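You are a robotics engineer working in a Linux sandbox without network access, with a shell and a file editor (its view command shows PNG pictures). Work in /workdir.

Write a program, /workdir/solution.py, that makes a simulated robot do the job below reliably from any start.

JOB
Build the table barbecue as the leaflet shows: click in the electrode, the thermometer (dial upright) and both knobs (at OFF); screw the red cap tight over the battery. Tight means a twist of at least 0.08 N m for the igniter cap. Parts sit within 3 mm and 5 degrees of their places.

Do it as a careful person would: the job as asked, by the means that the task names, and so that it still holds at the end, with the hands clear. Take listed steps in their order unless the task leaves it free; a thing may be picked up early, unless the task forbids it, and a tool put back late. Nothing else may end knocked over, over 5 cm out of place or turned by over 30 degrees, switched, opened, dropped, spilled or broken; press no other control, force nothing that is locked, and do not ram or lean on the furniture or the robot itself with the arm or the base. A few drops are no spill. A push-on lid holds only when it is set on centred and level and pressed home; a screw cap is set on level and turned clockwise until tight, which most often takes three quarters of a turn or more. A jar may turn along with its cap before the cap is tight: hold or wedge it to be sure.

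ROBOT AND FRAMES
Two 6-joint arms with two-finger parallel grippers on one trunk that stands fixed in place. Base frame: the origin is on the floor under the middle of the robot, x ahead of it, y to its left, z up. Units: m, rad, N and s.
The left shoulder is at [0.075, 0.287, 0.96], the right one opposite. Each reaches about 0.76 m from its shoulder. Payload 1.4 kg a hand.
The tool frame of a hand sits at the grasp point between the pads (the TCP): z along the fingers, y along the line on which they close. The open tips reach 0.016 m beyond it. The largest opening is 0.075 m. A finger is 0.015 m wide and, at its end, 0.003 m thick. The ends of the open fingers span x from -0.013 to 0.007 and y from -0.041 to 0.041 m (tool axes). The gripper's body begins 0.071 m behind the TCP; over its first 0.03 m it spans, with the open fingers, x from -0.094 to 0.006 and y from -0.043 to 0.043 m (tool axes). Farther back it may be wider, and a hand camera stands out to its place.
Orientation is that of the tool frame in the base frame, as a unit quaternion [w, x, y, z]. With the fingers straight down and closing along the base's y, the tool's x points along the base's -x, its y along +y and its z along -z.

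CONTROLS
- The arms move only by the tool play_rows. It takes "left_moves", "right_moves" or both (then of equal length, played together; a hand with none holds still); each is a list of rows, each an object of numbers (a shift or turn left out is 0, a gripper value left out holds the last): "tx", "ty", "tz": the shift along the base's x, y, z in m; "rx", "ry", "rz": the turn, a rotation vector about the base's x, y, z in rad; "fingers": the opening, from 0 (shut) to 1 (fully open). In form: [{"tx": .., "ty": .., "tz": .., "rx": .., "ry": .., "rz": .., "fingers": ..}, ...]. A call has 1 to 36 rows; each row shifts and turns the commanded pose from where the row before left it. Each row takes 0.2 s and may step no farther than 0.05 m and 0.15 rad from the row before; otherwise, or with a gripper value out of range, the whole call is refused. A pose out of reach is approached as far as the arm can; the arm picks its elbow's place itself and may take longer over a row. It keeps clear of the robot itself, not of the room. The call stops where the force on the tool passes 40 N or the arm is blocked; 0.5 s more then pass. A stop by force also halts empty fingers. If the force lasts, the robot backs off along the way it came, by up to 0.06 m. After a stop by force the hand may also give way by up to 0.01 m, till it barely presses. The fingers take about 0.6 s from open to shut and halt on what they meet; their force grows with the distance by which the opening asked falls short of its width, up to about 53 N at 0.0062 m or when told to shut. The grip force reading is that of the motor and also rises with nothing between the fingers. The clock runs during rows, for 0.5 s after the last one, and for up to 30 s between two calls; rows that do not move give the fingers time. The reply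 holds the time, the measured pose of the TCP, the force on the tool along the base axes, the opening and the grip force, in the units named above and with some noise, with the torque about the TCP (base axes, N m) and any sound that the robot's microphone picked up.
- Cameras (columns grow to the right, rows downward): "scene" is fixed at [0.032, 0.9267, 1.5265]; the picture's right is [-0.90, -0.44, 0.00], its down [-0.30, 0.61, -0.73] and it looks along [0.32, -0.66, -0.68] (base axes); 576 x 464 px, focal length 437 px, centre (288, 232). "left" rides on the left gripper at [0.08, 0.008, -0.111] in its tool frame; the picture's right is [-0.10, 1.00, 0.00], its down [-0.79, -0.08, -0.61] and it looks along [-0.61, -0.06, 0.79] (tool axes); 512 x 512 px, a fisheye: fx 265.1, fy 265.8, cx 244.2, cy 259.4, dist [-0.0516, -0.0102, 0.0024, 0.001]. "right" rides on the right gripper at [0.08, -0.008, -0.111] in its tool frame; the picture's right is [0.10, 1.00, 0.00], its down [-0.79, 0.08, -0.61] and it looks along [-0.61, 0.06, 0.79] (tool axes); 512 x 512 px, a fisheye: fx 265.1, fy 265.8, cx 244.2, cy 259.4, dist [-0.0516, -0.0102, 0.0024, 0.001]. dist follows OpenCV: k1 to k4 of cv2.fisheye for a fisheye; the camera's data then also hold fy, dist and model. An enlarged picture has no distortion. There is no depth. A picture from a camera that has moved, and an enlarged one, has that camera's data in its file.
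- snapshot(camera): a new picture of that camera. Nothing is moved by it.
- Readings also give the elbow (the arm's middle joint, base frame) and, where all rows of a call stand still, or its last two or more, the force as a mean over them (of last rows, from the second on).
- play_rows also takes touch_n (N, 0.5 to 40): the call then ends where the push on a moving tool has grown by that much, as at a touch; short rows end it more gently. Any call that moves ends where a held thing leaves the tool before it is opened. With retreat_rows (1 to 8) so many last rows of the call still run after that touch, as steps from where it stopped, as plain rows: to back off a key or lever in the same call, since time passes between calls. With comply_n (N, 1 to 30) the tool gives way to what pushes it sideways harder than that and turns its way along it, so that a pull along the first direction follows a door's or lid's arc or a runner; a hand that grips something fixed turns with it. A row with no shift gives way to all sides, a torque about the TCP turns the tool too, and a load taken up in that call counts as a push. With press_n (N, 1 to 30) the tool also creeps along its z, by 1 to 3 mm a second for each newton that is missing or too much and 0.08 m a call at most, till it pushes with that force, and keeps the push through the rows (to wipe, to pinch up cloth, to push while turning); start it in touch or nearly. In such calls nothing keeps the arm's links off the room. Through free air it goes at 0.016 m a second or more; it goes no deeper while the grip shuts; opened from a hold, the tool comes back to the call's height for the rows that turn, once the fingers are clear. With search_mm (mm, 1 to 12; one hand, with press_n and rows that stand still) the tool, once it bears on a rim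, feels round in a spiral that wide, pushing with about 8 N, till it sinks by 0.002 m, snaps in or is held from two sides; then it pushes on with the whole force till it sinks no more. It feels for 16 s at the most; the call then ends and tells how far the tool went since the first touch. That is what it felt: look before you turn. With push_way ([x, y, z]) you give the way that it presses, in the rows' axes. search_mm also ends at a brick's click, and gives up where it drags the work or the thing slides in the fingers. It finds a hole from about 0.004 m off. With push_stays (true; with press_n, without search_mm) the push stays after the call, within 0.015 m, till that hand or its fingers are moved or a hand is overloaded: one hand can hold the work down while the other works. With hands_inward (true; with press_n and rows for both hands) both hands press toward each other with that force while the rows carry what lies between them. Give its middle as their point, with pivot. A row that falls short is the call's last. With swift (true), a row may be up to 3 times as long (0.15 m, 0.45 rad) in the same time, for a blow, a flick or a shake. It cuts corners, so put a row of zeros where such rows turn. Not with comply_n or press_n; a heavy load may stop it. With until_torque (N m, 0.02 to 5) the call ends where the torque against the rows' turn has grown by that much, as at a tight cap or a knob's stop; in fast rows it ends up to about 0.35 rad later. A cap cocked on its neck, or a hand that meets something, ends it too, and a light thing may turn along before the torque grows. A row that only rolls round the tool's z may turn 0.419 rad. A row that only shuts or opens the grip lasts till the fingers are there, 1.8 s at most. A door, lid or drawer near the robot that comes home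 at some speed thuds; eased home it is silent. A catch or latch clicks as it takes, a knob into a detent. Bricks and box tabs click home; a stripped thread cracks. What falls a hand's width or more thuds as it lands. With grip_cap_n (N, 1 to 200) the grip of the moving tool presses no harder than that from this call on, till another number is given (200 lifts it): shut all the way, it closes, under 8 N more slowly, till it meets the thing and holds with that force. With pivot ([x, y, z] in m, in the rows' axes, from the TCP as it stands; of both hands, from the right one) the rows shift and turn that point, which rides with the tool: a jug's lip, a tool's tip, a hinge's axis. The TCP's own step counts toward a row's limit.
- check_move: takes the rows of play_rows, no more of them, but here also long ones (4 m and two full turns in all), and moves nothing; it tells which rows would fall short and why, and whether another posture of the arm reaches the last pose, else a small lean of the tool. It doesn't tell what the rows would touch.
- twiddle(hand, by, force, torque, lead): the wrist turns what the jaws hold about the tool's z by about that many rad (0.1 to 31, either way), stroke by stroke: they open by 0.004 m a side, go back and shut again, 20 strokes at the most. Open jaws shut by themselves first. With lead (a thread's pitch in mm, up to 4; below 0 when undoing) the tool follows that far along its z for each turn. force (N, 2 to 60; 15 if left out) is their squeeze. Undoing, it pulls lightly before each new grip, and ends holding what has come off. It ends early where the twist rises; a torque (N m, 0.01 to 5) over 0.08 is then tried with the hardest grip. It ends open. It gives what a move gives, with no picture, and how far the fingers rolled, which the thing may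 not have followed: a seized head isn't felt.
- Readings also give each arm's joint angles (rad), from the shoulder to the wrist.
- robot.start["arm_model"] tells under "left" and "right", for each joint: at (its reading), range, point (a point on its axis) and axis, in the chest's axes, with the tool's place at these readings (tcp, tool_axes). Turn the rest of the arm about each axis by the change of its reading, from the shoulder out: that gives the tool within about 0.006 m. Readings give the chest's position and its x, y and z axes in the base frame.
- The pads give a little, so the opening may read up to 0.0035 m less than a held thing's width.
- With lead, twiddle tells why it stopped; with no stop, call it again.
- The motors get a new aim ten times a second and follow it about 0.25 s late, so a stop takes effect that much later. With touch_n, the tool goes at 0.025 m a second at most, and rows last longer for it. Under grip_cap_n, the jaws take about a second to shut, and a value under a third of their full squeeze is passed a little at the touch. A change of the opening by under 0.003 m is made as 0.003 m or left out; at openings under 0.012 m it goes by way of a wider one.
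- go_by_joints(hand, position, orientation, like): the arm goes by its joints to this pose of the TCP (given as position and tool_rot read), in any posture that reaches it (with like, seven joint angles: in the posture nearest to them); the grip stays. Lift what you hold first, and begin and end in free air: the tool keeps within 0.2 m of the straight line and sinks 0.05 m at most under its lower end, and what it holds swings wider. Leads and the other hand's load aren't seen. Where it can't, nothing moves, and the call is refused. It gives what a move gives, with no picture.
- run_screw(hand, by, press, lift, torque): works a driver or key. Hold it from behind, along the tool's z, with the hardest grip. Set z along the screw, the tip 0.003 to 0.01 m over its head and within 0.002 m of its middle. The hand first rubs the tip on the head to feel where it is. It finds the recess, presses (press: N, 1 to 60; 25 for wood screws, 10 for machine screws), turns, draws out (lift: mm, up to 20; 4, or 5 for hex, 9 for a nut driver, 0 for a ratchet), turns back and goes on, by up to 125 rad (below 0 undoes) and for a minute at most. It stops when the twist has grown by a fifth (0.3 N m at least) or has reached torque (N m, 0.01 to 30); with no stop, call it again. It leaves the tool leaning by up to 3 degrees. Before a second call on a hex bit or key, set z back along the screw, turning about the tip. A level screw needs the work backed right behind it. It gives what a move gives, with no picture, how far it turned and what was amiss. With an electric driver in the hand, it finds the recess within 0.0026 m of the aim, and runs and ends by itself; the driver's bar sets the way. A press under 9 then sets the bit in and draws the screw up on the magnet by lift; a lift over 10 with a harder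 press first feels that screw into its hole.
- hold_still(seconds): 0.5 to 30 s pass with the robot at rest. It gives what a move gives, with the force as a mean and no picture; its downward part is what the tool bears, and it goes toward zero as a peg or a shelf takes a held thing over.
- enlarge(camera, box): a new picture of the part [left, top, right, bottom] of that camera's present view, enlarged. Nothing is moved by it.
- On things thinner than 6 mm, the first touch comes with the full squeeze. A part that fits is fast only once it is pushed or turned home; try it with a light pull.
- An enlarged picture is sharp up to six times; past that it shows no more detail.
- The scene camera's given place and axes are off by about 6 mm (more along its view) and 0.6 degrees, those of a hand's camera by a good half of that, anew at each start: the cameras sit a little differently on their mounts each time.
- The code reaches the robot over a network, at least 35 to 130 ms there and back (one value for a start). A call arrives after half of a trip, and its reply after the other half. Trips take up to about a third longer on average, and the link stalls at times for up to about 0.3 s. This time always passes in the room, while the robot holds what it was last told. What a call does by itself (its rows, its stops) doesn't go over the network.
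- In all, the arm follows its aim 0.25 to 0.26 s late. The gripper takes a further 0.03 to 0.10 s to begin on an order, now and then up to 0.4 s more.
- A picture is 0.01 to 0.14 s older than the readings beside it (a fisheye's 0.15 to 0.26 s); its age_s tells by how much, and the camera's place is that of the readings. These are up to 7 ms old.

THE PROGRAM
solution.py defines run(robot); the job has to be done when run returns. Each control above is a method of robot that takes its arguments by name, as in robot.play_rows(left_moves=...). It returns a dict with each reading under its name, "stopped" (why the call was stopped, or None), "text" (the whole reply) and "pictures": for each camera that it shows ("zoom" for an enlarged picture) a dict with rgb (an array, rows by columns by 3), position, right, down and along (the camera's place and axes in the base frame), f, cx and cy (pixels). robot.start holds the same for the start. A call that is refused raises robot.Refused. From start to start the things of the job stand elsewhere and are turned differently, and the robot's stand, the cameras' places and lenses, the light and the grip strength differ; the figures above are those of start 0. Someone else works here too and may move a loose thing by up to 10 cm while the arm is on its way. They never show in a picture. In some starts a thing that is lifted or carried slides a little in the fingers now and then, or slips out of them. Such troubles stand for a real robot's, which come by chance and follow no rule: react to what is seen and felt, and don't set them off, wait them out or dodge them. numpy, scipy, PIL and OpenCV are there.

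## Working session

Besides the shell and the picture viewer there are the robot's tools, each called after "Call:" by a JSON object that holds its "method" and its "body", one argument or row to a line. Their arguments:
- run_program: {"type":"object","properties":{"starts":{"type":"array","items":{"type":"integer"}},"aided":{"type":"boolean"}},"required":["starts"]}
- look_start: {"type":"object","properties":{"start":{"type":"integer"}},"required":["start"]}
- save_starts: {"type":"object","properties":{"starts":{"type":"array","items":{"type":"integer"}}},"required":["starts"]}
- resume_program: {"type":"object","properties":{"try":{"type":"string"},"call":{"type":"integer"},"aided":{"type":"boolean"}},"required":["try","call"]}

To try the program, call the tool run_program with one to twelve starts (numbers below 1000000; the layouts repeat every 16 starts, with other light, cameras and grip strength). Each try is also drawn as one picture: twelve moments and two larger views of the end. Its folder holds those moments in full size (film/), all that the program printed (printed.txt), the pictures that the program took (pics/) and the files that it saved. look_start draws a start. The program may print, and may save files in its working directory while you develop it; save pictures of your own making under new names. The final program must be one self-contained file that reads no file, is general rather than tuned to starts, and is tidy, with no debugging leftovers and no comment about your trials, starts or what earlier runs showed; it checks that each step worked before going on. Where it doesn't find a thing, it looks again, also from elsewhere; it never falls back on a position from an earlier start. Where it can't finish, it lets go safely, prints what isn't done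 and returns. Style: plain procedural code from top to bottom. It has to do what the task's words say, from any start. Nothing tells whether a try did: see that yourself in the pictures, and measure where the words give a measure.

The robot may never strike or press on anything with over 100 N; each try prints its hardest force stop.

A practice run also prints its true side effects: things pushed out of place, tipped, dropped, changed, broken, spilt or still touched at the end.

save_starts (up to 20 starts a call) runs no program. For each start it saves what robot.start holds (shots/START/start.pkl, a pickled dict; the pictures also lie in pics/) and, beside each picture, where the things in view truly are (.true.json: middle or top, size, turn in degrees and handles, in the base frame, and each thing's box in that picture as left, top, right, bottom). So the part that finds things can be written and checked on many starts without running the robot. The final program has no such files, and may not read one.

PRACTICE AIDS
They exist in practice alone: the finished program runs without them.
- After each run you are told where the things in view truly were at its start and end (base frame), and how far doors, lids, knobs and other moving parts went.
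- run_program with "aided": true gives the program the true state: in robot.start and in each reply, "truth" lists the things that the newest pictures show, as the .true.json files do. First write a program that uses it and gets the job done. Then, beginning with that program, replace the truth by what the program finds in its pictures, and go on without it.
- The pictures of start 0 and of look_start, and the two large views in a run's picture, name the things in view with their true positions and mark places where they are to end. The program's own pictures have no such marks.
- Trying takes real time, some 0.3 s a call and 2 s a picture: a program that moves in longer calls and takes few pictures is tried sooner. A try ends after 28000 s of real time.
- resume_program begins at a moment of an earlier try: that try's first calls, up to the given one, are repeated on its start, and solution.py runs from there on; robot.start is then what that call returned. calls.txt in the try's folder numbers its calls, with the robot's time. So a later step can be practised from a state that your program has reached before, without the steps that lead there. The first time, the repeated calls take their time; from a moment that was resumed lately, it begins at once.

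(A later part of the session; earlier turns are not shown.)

```bash
cd /workdir && cat src/g_motion.py src/h_sight.py src/l_turn.py
```

```text
# ---------------------------------------------------------------- moving an arm

RIG = {"heard": ""}
SLAB = shell([block(0, 0, 2000, 2000, -500, 0, "table")], 9000)
TRUNK = shell([block(30, 0, 135, 440, 760, 858, "hand"), block(-55, 0, 45, 45, 840, 1600, "hand")]
              + [lathe([(66, 840), (66, 1000)], "hand", 60, y, sides=12) for y in (-300, 300)], 9000)
CUPBOARD = shell([block(-95, -835, 160, 350, 453, 1200, "green"), block(-180, -835, 35, 330, 437, 453, "white"),
                  block(-275, -835, 20, 60, 480, 650, "steel")], 9000)
PARKED = {"left": pose(pointing(0.8), (0.22, 0.48, 0.97)), "right": pose(pointing(-0.8), (0.23, -0.49, 0.87))}


class Trouble(Exception):
    """A step did not go as planned."""


def call(control, **arguments):
    reply = getattr(RIG["robot"], control)(**arguments)
    note_readings(reply)
    RIG["heard"] += " " + (reply.get("heard") or "")
    return reply


def row_of(step):
    return dict(zip(("tx", "ty", "tz", "rx", "ry", "rz"), np.asarray(step, float).tolist()))


def play(hand, rows, **options):
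    """Plays rows, in as many calls as it takes, and tells why they were stopped, if they were."""
    for first in range(0, len(rows), 36):
        stopped = call("play_rows", **{hand + "_moves": rows[first:first + 36]}, **options)["stopped"]
        if stopped:
            ARMS[hand]["heading"] = np.zeros(6)
            return stopped
    return None


def set_fingers(hand, gap, squeeze=200, wait=1):
    play(hand, [{"fingers": float(np.clip(gap / WIDEST, 0, 1))}] + [{}] * wait, grip_cap_n=squeeze)


def drive(hand, path, pace=1.0, wait=1, gap=None, **options):
    """Goes through these true joint angles; each joint is led by as much as its friction holds it back."""
    arm, commands = ARMS[hand], []
    heading, before = arm["heading"], arm["heading"]
    for k, q in enumerate(path):
        if k:
            ahead = path[min(k + 3, len(path) - 1)] - path[k - 1]
            heading = np.where(abs(ahead) > 0.3 * FRICTION, np.sign(ahead), heading)
        commands.append(forward(hand, q - joint_errors(hand, q)[0] + (heading - before) * arm["friction"]))
    arm["heading"] = heading
    rows, last = [], commands[0]
    for T, following in zip(commands[1:], commands[2:] + [None]):
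        if following is None or row_share(step_to(last, following)) > pace:
            step = step_to(last, T)
            count = 1 + int(row_share(step) / pace)
            rows += [row_of(step / count)] * count
            last = T
    if gap is not None:
        rows[0] = dict(rows[0], fingers=min(gap / WIDEST, 1.0))
    return play(hand, rows + [{}] * wait, **options)


def row_share(step):
    return max(norm(step[:3]) / 0.045, norm(step[3:]) / 0.14)


def straight(hand, aim):
    """The joint angles along a straight line of the tool."""
    start = where(hand)
    step = step_to(start, aim)
    path = joints_for(hand, np.array([nudge(start, step * t) for t in np.linspace(0, 1, 2 + int(4 * row_share(step)))]))
    if np.isnan(path).any():
        raise Trouble("out of reach")
    return path


def glide(hand, aim, pace=0.5, **options):
    return drive(hand, straight(hand, aim), pace, **options)


def offset_to(hand, aim, points):
    """The shift that takes the middle of these points of the tool to where the aim puts it."""
    return (carry(aim, points) - carry(where(hand), points)).mean(0)


def shove(hand, points, move, wrist=(0, 0, 0)):
    """A short move of these points of the tool by the three big joints, while the wrist's joints turn as given.

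    What a joint falls short by when it turns back teaches its friction."""
    arm, q = ARMS[hand], true_joints(hand)
    J = joint_motion(hand, q, carry(where(hand), points).mean(0))[:3]
    step = np.r_[np.linalg.solve(J[:, :3], move - J[:, 3:] @ wrist), wrist]
    heading, before, force = arm["heading"], arm["encoders"] + arm["lag"], arm["force"]
    drive(hand, [q, q + step], 0.4, 2)
    if norm(arm["force"] - force) < 6:
        short = (step - arm["encoders"] - arm["lag"] + before) * arm["heading"] * (arm["heading"] * heading < 0)
        arm["friction"] = np.clip(arm["friction"] + 0.2 * short, 0.2 * FRICTION, 3 * FRICTION)


def wrist_turns(hand, aim, lean, twist):
    """What the wrist's joints have to turn by, leaving out what is within this lean, or this twist about the vertical."""
    q = true_joints(hand)
    step = straight(hand, aim)[-1] - q
    left = np.r_[0, 0, 0, np.where(abs(step[3:5]) < lean * np.array([1, 0.6]), step[3:5], 0), 0]
    about_vertical = joint_motion(hand, q, aim[:3, 3])[5]
    if abs(about_vertical[5]) > 0.4:
        step[5] += about_vertical @ left / about_vertical[5]
    return (step - left)[3:] * (1, 1, abs(step[5]) > twist)


def home_in(hand, aim, points, tolerance, lean=2 * DEG, twist=1.5 * DEG, tries=6):
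    """Small corrections until the tool is at the aim; tells whether it was there already. Height counts less."""
    for turn in range(tries):
        move, wrist = offset_to(hand, aim, points), wrist_turns(hand, aim, lean, twist)
        if norm(move * (1, 1, 0.35)) < tolerance and not wrist.any():
            return turn == 0
        shove(hand, points, move * np.interp(norm(move), (MM, 4 * MM), (0.7, 0.95)), 0.9 * wrist)
    return False


def lower(hand, aim, points, stride=0.0025):
    """Goes down in short strides that also take out the drift, till it is at the aim or comes to rest on something."""
    arm, stalls, behind, spent = ARMS[hand], 0, 0.0, np.zeros(2)
    free = arm["force"][2] + 3
    while stalls < 2 and arm["force"][2] < free + 4:
        move = offset_to(hand, aim, points)
        if move[2] > -0.7 * MM:
            return
        down = min(stride, 0.5 * MM - move[2])
        aside = (np.clip(spent + 0.6 * move[:2], -3 * MM, 3 * MM) - spent) * (stalls == 0)
        spent += aside
        level = raised(aim, -move[2] - down)
        wrist = wrist_turns(hand, level, 3 * DEG, 2 * DEG)
        bend = (straight(hand, level)[-1] - true_joints(hand))[3]
        if not wrist[0] and bend * arm["heading"][3] > 0:
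            wrist[0] = np.clip(bend, -4.5 * down, 4.5 * down)
        shove(hand, points, np.r_[aside, -down], wrist)
        sunk = offset_to(hand, aim, points)[2] - move[2]
        stalls = stalls + 1 if sunk < 0.4 * down else 0
        behind = max(behind + down - sunk, 0) * (sunk < 0.8 * down)
        if not behind:
            free = arm["force"][2]
    if behind > 2 * MM:
        shove(hand, points, (behind - 2 * MM) * UP)


def room_bodies():
    """The wall that the leaflet's stand is backed against, and the cupboard that hangs on it."""
    x, y, z = where("stand")[:3, 3]
    return [(SLAB, pose(rot_y(-np.pi / 2), (x + 0.06, y, z))), (CUPBOARD, shift(x, y, z))]


def obstacles(*apart):
    """All that stands in the room, but for these things and what the hands carry."""
    bodies = [(kind_of(name)["shell"], where(name)) for name in things() if name not in apart and not holder_of(name)]
    return bodies + room_bodies() + [(TRUNK, np.eye(4))]


def hand_body(hand):
    return hand_at(ARMS[hand]["gap"])["shell"], where(hand)


def arm_dots(hand, postures):
    """Dots on the hand, on what it carries and round the wrist and the forearm, for each posture."""
    dots = hand_at(ARMS[hand]["gap"])["shell"]["dots"][::2]
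    load = load_of(hand)
    if load:
        held = kind_of(load)["shell"]["dots"]
        dots = np.vstack([dots, carry(NODES[load]["T"], held[::1 + len(held) // 300])])
    ball = unit(np.array(list(itertools.product((-1, 0, 1), repeat=3)), float))[::2]
    result = []
    for q in postures:
        points, axes, T = arm_chain(hand, q)
        motor = points[4] - np.outer((0.03, 0.055), axes[4]) * SIDE[hand]
        result.append(np.vstack([carry(T, dots), forearm_points(hand, q), (motor[:, None] + 0.033 * ball).reshape(-1, 3)]))
    return np.array(result)


def route(hand, goal, margin):
    """Joint angles along a free way to this posture: direct, or else from two random trees that grow together."""
    start = true_joints(hand)
    bodies = obstacles() + [(SLAB, where("table")), hand_body(other(hand))]
    reach = np.array([0.5, 0.5, 0.4, 0.25, 0.2, 0.15])
    ends = [(q, clearance(arm_dots(hand, [q]), bodies)[0]) for q in (start, goal)]

    def between(a, b):
        return np.linspace(a, b, 2 + int(norm((b - a) * reach) / 0.01))

    def free(postures):
        needed = np.min([min(room * 0.75, room - MM) + 0.15 * norm((postures - q) * reach) for q, room in ends], 0)
        return (clearance(arm_dots(hand, postures), bodies, margin + MM) >= np.minimum(needed, margin)).all()

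    def open_way(a, b):
        postures = between(a, b)[1:]
        return all(free(postures[k::4]) for k in (2, 0, 1, 3) if k < len(postures))

    def over(q, height):
        """A posture with the tool at least this high, drawn in towards the shoulder if it has to be."""
        T = forward(hand, q)
        inward = unit((arm_base(hand) - T[:3, 3]) * (1, 1, 0))
        ups = joints_for(hand, np.array([shift(*inward * d) @ raised(T, max(height - T[2, 3], 0)) for d in np.arange(8) / 100]))
        return ups[np.argmax(np.minimum(arm_room(hand, ups), 0.06))]

    plain = [[start, goal]] + [[start, over(start, h), over(goal, h), goal] for h in table_height() + np.arange(0.08, 0.3, 0.04)]
    way = next((way for way in plain if arm_room(hand, np.array(way[1:])).min() > 0
                and all(open_way(a, b) for a, b in zip(way, way[1:]))), None)
    pick = np.random.default_rng(0)
    trees = [[[start]], [[goal]]]
    for turn in range(500):
        if way:
            break
        own, far = trees[turn % 2], trees[1 - turn % 2]
        towards = start + pick.random() * (goal - start) + pick.standard_normal(6) * 0.5 - (0, 0.3, 0, 0, 0, 0)
        branch = min(own, key=lambda chain: norm((chain[-1] - towards) * reach))
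        step = towards - branch[-1]
        q = branch[-1] + step * min(1, pick.choice((0.02, 0.06, 0.15)) / norm(step * reach))
        if arm_room(hand, q) > 0.04 and open_way(branch[-1], q):
            own.append(branch + [q])
            facing = min(far, key=lambda chain: norm((chain[-1] - q) * reach))
            if open_way(q, facing[-1]):
                way = (own[-1] + facing[::-1])[::-1 if turn % 2 else 1]
    if not way:
        if margin < 0.01:
            raise Trouble("no free way")
        return route(hand, goal, margin * 0.6)
    legs, k = [], 0
    while k < len(way) - 1:
        last = next(j for j in range(len(way) - 1, k, -1) if j == k + 1 or open_way(way[k], way[j]))
        legs.append(between(way[k], way[last]))
        k = last
    return legs


def arm_room(hand, q):
    return joint_room(q - ARMS[hand]["errors"][ZEROS])


def travel(hand, aim, alone=True, gap=None):
    """Takes the tool to a pose in free air; the other arm first gets out of the way."""
    if alone and norm(where(other(hand))[:3, 3] - PARKED[other(hand)][:3, 3]) > 0.04:
        travel(other(hand), PARKED[other(hand)], False)
    goal = joints_for(hand, aim)
    if arm_room(hand, goal) < 0:
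        raise Trouble("out of reach")
    for leg in route(hand, goal, 0.02):
        if drive(hand, leg, 0.6 if load_of(hand) else 0.9, 1, gap):
            raise Trouble("the arm met something on its way")
    if row_share(step_to(where(hand), aim)) > 0.6:
        raise Trouble("the arm fell short")


# ---------------------------------------------------------------- looking at things that are known


def picture(hand, around=None):
    """A new picture of a hand's camera, enlarged about these points if any are given."""
    camera = hand + " camera"
    pixels = project(ARMS[hand]["lens"], carry(inverse(where(camera)), around if around is not None else np.zeros((1, 3))))
    middle, half = (pixels.max(0) + pixels.min(0)) / 2, max(np.ptp(pixels, axis=0).max() / 2 + 10, 45)
    if around is None or half > 150:
        lens = RIG["robot"].snapshot(camera=hand)["pictures"][hand]
    else:
        box = np.r_[np.clip(middle - half, 0, 472), np.clip(middle + half, 40, 512)]
        lens = RIG["robot"].enlarge(camera=hand, box=[int(v) for v in box])["pictures"]["zoom"]
    return dict(lens, hand=hand, q=ARMS[hand]["q"], gap=ARMS[hand]["gap"])


def in_the_way(*apart):
    """The meshes that may hide something."""
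    return ([(kind_of(name)["mesh"], where(name)) for name in things() if name not in apart]
            + [(hand_at(ARMS[hand]["gap"])["mesh"], where(hand)) for hand in HANDS])


def mesh_error(name, camera):
    """A mesh that is a little too large or too small is seen at a wrong distance."""
    return np.c_[doubt(0.15, 0.15, 0.15, 0.15), np.r_[0.012 * (middle_of(name) - where(camera)[:3, 3]), 0, 0, 0]]


def sight(name, lens, spread, tries, enough=0.58):
    """Fits a thing to a picture, from the believed pose and then from others about it, without changing the belief."""
    views, T, others = [(lens, where(lens["hand"] + " camera"))], where(name), in_the_way(name)
    best = first = fit(views, kind_of(name)["mesh"], T, spread, others, 4)
    for step in np.random.default_rng(0).standard_normal((tries - 1, 6)) @ spread.T:
        if best["score"] > enough or first["count"] < 40:
            break
        result = fit(views, kind_of(name)["mesh"], nudge(T, step), spread * 0.7, others, 4)
        if result["score"] > best["score"] + 0.01 and result["count"] > 0.6 * first["count"]:
            best = result
    return best


def observe(name, lens, boldness=1.0, tries=5):
    """Corrects the belief by a thing in a picture; None if too little of it is in view, else whether it was there.

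    Only a clearly better fit shows that the thing has wandered; then what was known of its pose is given up."""
    camera, node = lens["hand"] + " camera", NODES[name]
    known, error = spread_against(name, camera), mesh_error(name, camera)
    cov = known @ known.T + error @ error.T
    result, wandered = sight(name, lens, root_of(cov), 1), False
    if result["count"] < 40:
        return None
    if result["score"] < 0.66 or tries > 9:
        wander = both(where(node["parent"])[:3, :3]) @ node["wander"] * boldness
        wide = sight(name, lens, root_of(cov + wander @ wander.T), tries, 0.58 if tries < 10 else 1)
        step = step_to(where(name), wide["T"])
        far = step @ wide["info"] @ np.linalg.solve(np.eye(6) + cov @ wide["info"], step) > 20
        if wide["score"] > result["score"] + (0.06 if far else 0.01) and wide["count"] > 0.6 * result["count"]:
            result, wandered = wide, far
    if result["score"] < 0.45:
        return False
    if wandered:
        loosen(name, node["wander"] * boldness)
    take_fit(name, camera, result, error)
    return True


def corners_of(name):
    body = kind_of(name)["shell"]
    return carry(where(name), np.stack(np.meshgrid(*zip(body["low"], body["high"])), -1).reshape(-1, 3))


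def find_own_fingers(hand, lens):
    camera = hand + " camera"
    result = fit([(lens, where(camera))], solid(finger_pieces(ARMS[hand]["gap"])), where(hand),
                 spread_against(hand, camera), [(solid(WRIST_PIECES[:2]), where(hand))], rounds=5)
    if result["score"] > 0.45:
        take_fit(hand, camera, result, doubt(0.3, 0.3, 0.3, 0.3))
    return result["score"]


def view_of(hand, point, turn=0.0, distances=(0.3, 0.26, 0.22, 0.34)):
    """A free pose of the tool from which its camera sees this point, as nearly from above as may be."""
    bodies = obstacles() + [(SLAB, raised(where("table"), 0.11))]
    heading = np.arctan2(*(point - arm_base(hand))[1::-1]) + turn
    for pitch, distance in itertools.product(np.arange(0, 1, 0.1), distances):
        R = pointing(heading, pitch)
        T = pose(R, point - R @ (ARMS[hand]["mount"][:3, 3] + distance * np.array([-0.17, 0, 0.985])))
        q = joints_for(hand, T)
        if arm_room(hand, q) > 0.12 and clearance(arm_dots(hand, [q]), bodies, 0.04)[0] > 0.03:
            return T
    raise Trouble("no view of it")


# ---------------------------------------------------------------- turning what stands in its seat


def orbit(name, hand, angles):
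    """The poses of the tool when it has gone round the upright axis of a thing by these angles."""
    point = where(name)[:3, 3]
    return np.array([shift(*point) @ spin(a) @ shift(*-point) @ where(hand) for a in angles])


def free_turn(name, hand, wanted):
    """How much of a turn round the thing the arm has room for."""
    angles = np.linspace(0, wanted, 2 + int(abs(wanted) / 0.05))
    tools = orbit(name, hand, angles)
    q = joints_for(hand, tools)
    room = np.minimum(arm_room(hand, q) / 0.1,
                      clearance(carry(tools, hand_at(NODES[name]["width"] + 0.01)["shell"]["dots"]), obstacles(name)) / 0.004)
    fine = (room >= min(room[0], 1)) & (clearance(forearm_points(hand, np.nan_to_num(q)), room_bodies()) > 0.01)
    return angles[max(np.argmin(np.r_[fine, False]) - 1, 0)]


def go_round(name, hand, angle, sink=0.0, pace=0.7, **options):
    shares = np.linspace(0, 1, 2 + int(abs(angle) / 0.03))
    tools = orbit(name, hand, angle * shares)
    tools[:, 2, 3] -= sink * shares
    return drive(hand, joints_for(hand, tools), pace, 2, **options)
```

```bash
cd /workdir && cat src/j_plan.py src/k_handle.py
```

```text
# ---------------------------------------------------------------- choosing hands and grips

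NEVER = 1e3
REGRIP = 2.0


def alike(facts, T):
    """The poses in which a thing has the same shape as in T; a round thing on its side keeps its y axis level."""
    if facts["turns"] == ROUND and abs(T[2, 2]) < 0.9:
        level = np.arctan2(T[2, 1], T[2, 0])
        return np.array([T @ spin(level), T @ spin(level + np.pi)])
    return np.array([T @ spin(2 * np.pi * k / facts["turns"]) for k in range(facts["turns"])])


def lift_at(T):
    """How far a thing at this pose is raised straight up before it travels."""
    x, y, z = carry(inverse(where("firebox")), T[:3, 3])
    return max(0.13 - z, 0.035 * (z > 0.12), 0.02) if abs(x) < 0.13 and abs(y) < 0.085 else 0.03


def reach_costs(tools, lift):
    """For each hand, what it costs to hold its tool at each of these poses and lifted from it."""
    costs = []
    for hand in HANDS:
        low, high = joints_for(hand, tools), joints_for(hand, raised(tools, lift))
        room = np.minimum(arm_room(hand, low), arm_room(hand, high))
        cost = np.where(room > 0.05, (np.maximum(0.25 - room, 0) / 0.14) ** 2, NEVER)
        fine = cost < NEVER
        if fine.any():
            dots = forearm_points(hand, high[fine])
            cost[fine] += crowding(clearance(dots, room_bodies(), 0.05) - 0.012, 0.03)
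            cost[fine] += 3 * (clearance(dots[:, :3] + 0.1 * UP, room_bodies()) < 0.005)
        costs.append(cost)
    return np.array(costs)


def crowding(room, plenty):
    return np.where(room > 0.6 * MM, 3 * (np.maximum(plenty - room, 0) / plenty) ** 2, NEVER)


def hand_crowding(tools, gap, bodies):
    """What it costs to have the hand at these poses, or a little over them, among these bodies."""
    dots = hand_at(gap)["shell"]["dots"]
    steps = np.array([tools, raised(tools, 0.012)])
    tips = dots[:, 2] > -0.03
    return (crowding(clearance(carry(steps, dots[tips]), bodies, 4 * MM).min(0), 4 * MM)
            + crowding(clearance(carry(steps, dots[~tips]), bodies, 10 * MM).min(0) - MM, 9 * MM))


def hold_costs(ways, widths, poses, bodies=None):
    """What it costs each hand to hold a thing in each way at each pose; without bodies, only the table is minded."""
    tools = poses[None] @ ways[:, None]
    costs = np.zeros((2,) + tools.shape[:2])
    for width in np.unique(widths):
        same = widths == width
        hull = hand_at(width + 7 * MM)["hull"]
        heights = tools[same][..., 2, :3] @ hull.T + tools[same][..., 2, 3:] - table_height()
        costs[:, same] = np.where(heights.min(-1) > 0.5 * MM,
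                                  crowding(heights[..., hull[:, 2] < -0.03].min(-1) - MM, 9 * MM), NEVER)
        worth = same[:, None] & (costs[0] < NEVER)
        costs[:, worth] += reach_costs(tools[worth], lift_at(poses[0]))
        worth &= costs.min(0) < NEVER
        if bodies is not None and worth.any():
            costs[:, worth] += hand_crowding(tools[worth], width + 7 * MM, bodies)
    return costs


def spare_spots(name):
    """Free poses where a thing can be set down for a new grip, as (host, pose in it, price)."""
    facts = kind_of(name)
    area = ConvexHull(RIG["tabletop"]).equations
    grid = np.array([(x, y) for x in np.arange(0.24, 0.56, 0.025) for y in np.arange(-0.22, 0.6, 0.025)])
    grid = grid[(grid @ area[:, :2].T + area[:, 2]).max(1) < -0.01]
    favourite = (0.4, 0.5) if name == "hood" else (0.36, 0)
    bodies, spots, dots = obstacles(name), [], facts["shell"]["dots"][::3]
    for rest in facts["rests"]:
        if rest[2, 2] < -0.9:
            continue
        for yaw in np.arange(0, 360 / facts["turns"] if rest[2, 2] > 0.9 else 360, 15) * DEG:
            poses = np.array([shift(x, y, 0) @ spin(yaw) @ rest for x, y in grid])
            points = carry(where("table") @ poses, dots)
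            inside = -(points[..., :2] @ area[:, :2].T + area[:, 2]).max((1, 2))
            room = np.minimum(clearance(points, bodies, 0.04), inside + 0.025)
            price = 2 * (1 - room / 0.04) ** 2 + (norm(grid - favourite) / 0.25) ** 2 + NEVER * (room < 0.01)
            for _ in range(6):
                best = price.argmin()
                if price[best] < NEVER:
                    spots.append(("table", poses[best], price[best]))
                price = np.where(norm(grid - grid[best]) < 0.045, NEVER, price)
    if name == "electrode":
        spots += [("firebox", shift(x * MM, -0.13, 0.095), 0.0) for x in (-108, -45, 45, 108)]
    return spots


def plan_move(name, host, seats):
    """Chooses the hand, the way to hold the thing and where to take it: to a seat, or to a spot for a new grip."""
    facts, held, bodies = kind_of(name), holder_of(name), obstacles(name)
    ways, points, widths, own = facts["tools"], facts["points"], facts["widths"], facts["costs"]
    if held:
        node = NODES[name]
        ways, points = np.vstack([ways, inverse(node["T"])[None]]), np.vstack([points, node["point"]])
        widths, own = np.r_[widths, node["width"]], np.r_[own, NEVER]
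        starts, first = where(name)[None], np.full((2, len(ways), 1), NEVER)
        first[HANDS.index(held), -1] = 0
    else:
        starts = alike(facts, where(name))
        first = hold_costs(ways, widths, starts, bodies) + own[:, None]
    goals = np.vstack([alike(facts, seat) for seat in seats])
    last = hold_costs(ways, widths, where(host) @ goals, bodies)
    if name == "cap":
        last[:, tilt_of(ways) < np.pi - 4 * DEG] = NEVER
    stops = [dict(host=host, poses=goals, costs=last, price=0.0, exact=True)]

    def best_way():
        """The cheapest chain of grips: its cost, its first hand and way, and its stops."""
        at = np.array([stop["costs"].min(2).ravel() for stop in stops])
        onward = np.r_[0, np.full(len(stops) - 1, NEVER)]
        for _ in range(2 * (len(stops) > 1)):
            leaving = at + np.tile(own, 2) + (at + onward[:, None]).min(0)
            onward[1:] = leaving.min(1)[1:] + [stop["price"] + REGRIP for stop in stops[1:]]
        total = at + onward[:, None] + first.min(2).ravel()
        stop, grip = np.unravel_index(total.argmin(), total.shape)
        chain = [stop]
        while chain[-1] and len(chain) < 3:
            chain.append((at + onward[:, None])[:, leaving[chain[-1]].argmin()].argmin())
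        return total.min(), divmod(grip, len(ways)), [stops[k] for k in chain]

    cost, (side, way), chain = best_way()
    if cost > REGRIP + 1 and first.min() < NEVER and last.min() < NEVER:
        for spot_host, T, price in spare_spots(name):
            poses = alike(facts, T)
            stops.append(dict(host=spot_host, poses=poses, costs=hold_costs(ways, widths, where(spot_host) @ poses),
                              price=price, exact=False))
        for _ in range(80):
            cost, (side, way), chain = best_way()
            if cost >= NEVER or all(stop["exact"] for stop in chain):
                break
            for stop in chain:
                if not stop["exact"]:
                    stop.update(exact=True, costs=hold_costs(ways, widths, where(stop["host"]) @ stop["poses"], bodies))
    turn = inverse(where(name)) @ starts[first[side, way].argmin()]
    return dict(hand=HANDS[side], tool=turn @ ways[way], point=carry(turn, points[way]), width=widths[way], cost=cost,
                host=chain[0]["host"], pose=chain[0]["poses"][chain[0]["costs"][side, way].argmin()] @ inverse(turn),
                seated=chain[0] is stops[0])


# ---------------------------------------------------------------- taking and laying down

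ON_TABLE = doubt(3, 0, 0, 3)
SEATED = doubt(1, 1, 1, 1)


def look_at(name, hand):
    """A wide picture for the surroundings and the thing; whether it is where it is believed to be."""
    lens = picture(hand)
    observe("firebox", lens)
    return observe(name, lens)


def look_closely(name, hand):
    return observe(name, picture(hand, corners_of(name)))


def opening_for(name, plan):
    """The widest opening, up to the usual one, that the neighbours leave room for."""
    tools, bodies = (where(name) @ plan["tool"])[None], obstacles(name)
    gaps = plan["width"] + np.linspace(kind_of(name)["slack"], 7 * MM, 4)
    return gaps[np.argmin([hand_crowding(tools, gap, bodies)[0] + 0.15 * k for k, gap in enumerate(gaps)])]


def way_out(hand, T, lift, gap, name):
    """Two poses that lead from T into the open: a little up, then up and aside if there is more room that way."""
    dots, bodies = hand_at(gap)["shell"]["dots"], obstacles(name)
    if holder_of(name):
        dots = np.vstack([dots, carry(NODES[name]["T"], kind_of(name)["shell"]["dots"][::2])])
    first = raised(T, min(lift, 0.012))
    asides = [(0, 0)] + [(r * np.cos(a), r * np.sin(a)) for r in (0.008, 0.018) for a in np.arange(8) * np.pi / 4]
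    ends = np.array([shift(x, y, lift) @ T for x, y in asides])
    room = np.minimum(clearance(carry(ends, dots), bodies, 0.012), clearance(carry((first + ends) / 2, dots), bodies, 0.012))
    reach = np.minimum(arm_room(hand, joints_for(hand, ends)), 0.1)
    return first, ends[np.argmax(room + 0.2 * reach - 0.25 * norm(np.array(asides)))]


def take(name, plan):
    hand, gap = plan["hand"], opening_for(name, plan)
    pad = carry(inverse(plan["tool"]), plan["point"])[None]

    def approach():
        T = where(name) @ plan["tool"]
        return (T,) + way_out(hand, T, lift_at(where(name)), gap, name)

    travel(hand, approach()[2], gap=gap)
    if not any([look_at(name, hand), look_closely(name, hand)]):
        raise Trouble("it is not where it was")
    home_in(hand, approach()[2], pad, 2.5 * MM, tries=3)
    glide(hand, approach()[1], 0.2, wait=2)
    look_closely(name, hand)
    T, low, high = approach()
    home_in(hand, low, pad, 1.2 * MM, 3 * DEG, 2 * DEG, 3)
    lower(hand, T, pad, 0.004)
    set_fingers(hand, 0, kind_of(name)["squeeze"])
    if abs(ARMS[hand]["gap"] - plan["width"]) > 5 * MM:
        set_fingers(hand, gap)
        glide(hand, low, 0.2, wait=0)
        glide(hand, high)
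        raise Trouble("the fingers missed it")
    lift = lift_at(where(name))
    note_grip(name, hand, plan)
    for T in way_out(hand, where(hand), lift, ARMS[hand]["gap"], name):
        glide(hand, T, 0.25, wait=2)
    check_load(name, picture(hand, corners_of(name)))


def note_grip(name, hand, plan):
    """The jaws centre and square what they hold; it can still slide and turn between the pads."""
    T = inverse(where(hand)) @ where(name)
    point = carry(T, plan["point"]) * (1, 0, 1)
    R = rot(np.cross(T[:3, :3] @ plan["tool"][:3, 1], (0, 1, 0))) @ T[:3, :3]
    T = pose(R, point - R @ plan["point"])
    arm = lever(T[:3, 3] - point)
    set_node(name, hand, T, arm @ np.diag([MM, 0.5 * MM, MM, 1.5 * DEG, 2 * DEG, 1.5 * DEG]), point=plan["point"],
             width=plan["width"], wander=arm @ np.diag([2 * MM, 0.3 * MM, 2 * MM, DEG, 4 * DEG, DEG]))


def check_load(name, lens):
    hand = holder_of(name)
    if ARMS[hand]["gap"] < NODES[name]["width"] - 6 * MM:
        raise Trouble("it slipped out")
    if observe(name, lens) is False and not observe(name, lens, 3):
        raise Trouble("it has shifted in the fingers")


def let_go(name, host, slack):
    hand = holder_of(name)
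    reparent(name, host)
    set_fingers(hand, NODES[name]["width"] + slack)
    loosen(name, SEATED)
    NODES[name]["wander"] = SEATED
    for T in way_out(hand, where(hand), lift_at(where(name)), ARMS[hand]["gap"], name):
        glide(hand, T, 0.15, wait=2)


def tool_for(name, host, seat, height):
    """The tool's pose that holds the thing this high over a seat in the host's frame."""
    return raised(where(host) @ seat, height) @ inverse(NODES[name]["T"])


def set_down(name, host, seat):
    """Stands the held thing on a flat place."""
    hand = holder_of(name)
    travel(hand, tool_for(name, host, seat, 0.03))
    lens = picture(hand)
    observe("firebox", lens)
    check_load(name, lens)
    foot = NODES[name]["T"][None, :3, 3]
    home_in(hand, tool_for(name, host, seat, 0.03), foot, 3 * MM, tries=2)
    glide(hand, tool_for(name, host, seat, 0.007), 0.2, wait=2)
    lower(hand, tool_for(name, host, seat, -0.008), foot, 0.002)
    let_go(name, host, 9 * MM)
    T = NODES[name]["T"]
    T = pose(rot(np.cross(T[:3, :3] @ seat[2, :3], UP)) @ T[:3, :3], (T[0, 3], T[1, 3], seat[2, 3]))
    set_node(name, host, T, doubt(3, 0.1, 0.1, 3), wander=ON_TABLE)
    if not look_at(name, hand):
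        raise Trouble("it is not where it was put")


def seating(places, gate, home, twist, press=0, depth=-4):
    """Where a part goes in its host's frame (mm); the height over that at which it is lined up, the height under which
    it has found its way in and the height to aim at; how exactly it has to be turned; the force that clicks it home."""
    return dict(seats=[shift(*np.array(place) * MM) for place in places], gate=gate * MM, home=home * MM,
                depth=depth * MM, twist=twist * DEG, press=press)


SEATS = {
    "electrode": seating([(-52, 0, 39.3)], 13.5, 5.5, 3, 20),
    "cup": seating([(0, 1.1, 29.5)], 12, 4, 0.7),
    "burner": seating([(80, 0, 41), (-80, 0, 41)], 14, 4, 0.5),
    "tent": seating([(0, 0, 72), (80, 0, 72), (-80, 0, 72)], 29, 4, 0.5),
    "grate": seating([(-63, 0, 97.5), (63, 0, 97.5)], 24, 4, 0.4),
    "knob": seating([(-80, -122, 95.5), (80, -122, 95.5)], 17.5, 7, 0.8, 20),
    "battery": seating([(0, -122, 60)], 43.5, 27, 3, depth=5),
    "cap": seating([(0, -122, 92)], 24, 12, 3),
    "hood": seating([(0, 0, 108)], 15, 4, 0.5),
    "thermometer": seating([(0, -38, 45)], 28, 20, 1, 20),
}
PROBES = MM * np.array([(0, 0), (0, 0), (1.3, 0), (-1.3, 0), (0, 1.3), (0, -1.3), (2.5, 0), (-2.5, 0)])


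def host_of(name):
    return "hood" if name == "thermometer" else "firebox"


def look_at_seat(name, seat, closely=True):
    hand, host = holder_of(name), host_of(name)
    lens = picture(hand)
    observe(host, lens)
    if closely and kind_of(name)["shell"]["high"][1] < 0.03:
        lens = picture(hand, corners_of(name))
    check_load(name, lens)


def line_up(name, seat, height, tolerance, lean):
    """Looks and corrects in turn until the held part is over its seat."""
    hand, twist = holder_of(name), SEATS[NODES[name]["kind"]]["twist"]
    for turn in range(4):
        look_at_seat(name, seat, closely=turn == 0)
        aim, foot = tool_for(name, host_of(name), seat, height), NODES[name]["T"][None, :3, 3]
        if home_in(hand, aim, foot, tolerance * (1 + turn / 5), lean, twist, 3):
            return


def seat_error(name, seat):
    return step_to(seat, inverse(where(host_of(name))) @ where(name))


def feed_in(name, seat):
    """Lowers the held part into its seat; where it comes to rest on a rim, it is lifted and tried a little aside."""
    hand, host, rule = holder_of(name), host_of(name), SEATS[NODES[name]["kind"]]
    lift = max(lift_at(where(host) @ seat), rule["gate"] + 0.008)
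    travel(hand, tool_for(name, host, seat, lift))
    line_up(name, seat, lift, 2 * MM, 1.2 * DEG)
    glide(hand, tool_for(name, host, seat, rule["gate"] + MM), 0.2, wait=2)
    across = (inverse(where(host)) @ where(hand))[:2, 1]
    for ahead, aside in PROBES:
        tried = shift(*aside * across + ahead * across[::-1] * (1, -1), 0) @ seat
        line_up(name, tried, rule["gate"], 0.65 * MM, 2.5 * DEG)
        foot = NODES[name]["T"][None, :3, 3]
        lower(hand, tool_for(name, host, tried, rule["depth"]), foot)
        look_at_seat(name, seat)
        height = seat_error(name, seat)[2]
        if height < rule["home"]:
            return
        if height < rule["gate"] - 7 * MM:
            glide(hand, raised(where(hand), rule["gate"] + 5 * MM - height), 0.1)
            glide(hand, tool_for(name, host, seat, rule["gate"] + MM), 0.1)
        else:
            shove(hand, foot, max(rule["gate"] - height, 3 * MM) * UP)
    raise Trouble("it does not go in")


def press_home(name, seat):
    hand, force = holder_of(name), SEATS[NODES[name]["kind"]]["press"]
    for push in (force, 1.5 * force):
        RIG["heard"] = ""
        play(hand, [{}] * 15, press_n=push, push_way=[0, 0, -1])
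        play(hand, [{}] * 6, press_n=1, push_way=[0, 0, -1])
        look_at_seat(name, seat)
        if "snap" in RIG["heard"]:
            return
    raise Trouble("it does not click")


def put_in(name, seat):
    hand = holder_of(name)
    feed_in(name, seat)
    if SEATS[NODES[name]["kind"]]["press"]:
        press_home(name, seat)
    let_go(name, host_of(name), 7 * MM)
    look_at(name, hand)
    look_closely(name, hand)


def fit_part(name, seats):
    for _ in range(4):
        plan = plan_move(name, host_of(name), seats)
        if plan["cost"] >= NEVER:
            raise Trouble("no way to hold it")
        if not holder_of(name):
            take(name, plan)
        if plan["seated"]:
            return put_in(name, plan["pose"])
        set_down(name, plan["host"], plan["pose"])
```

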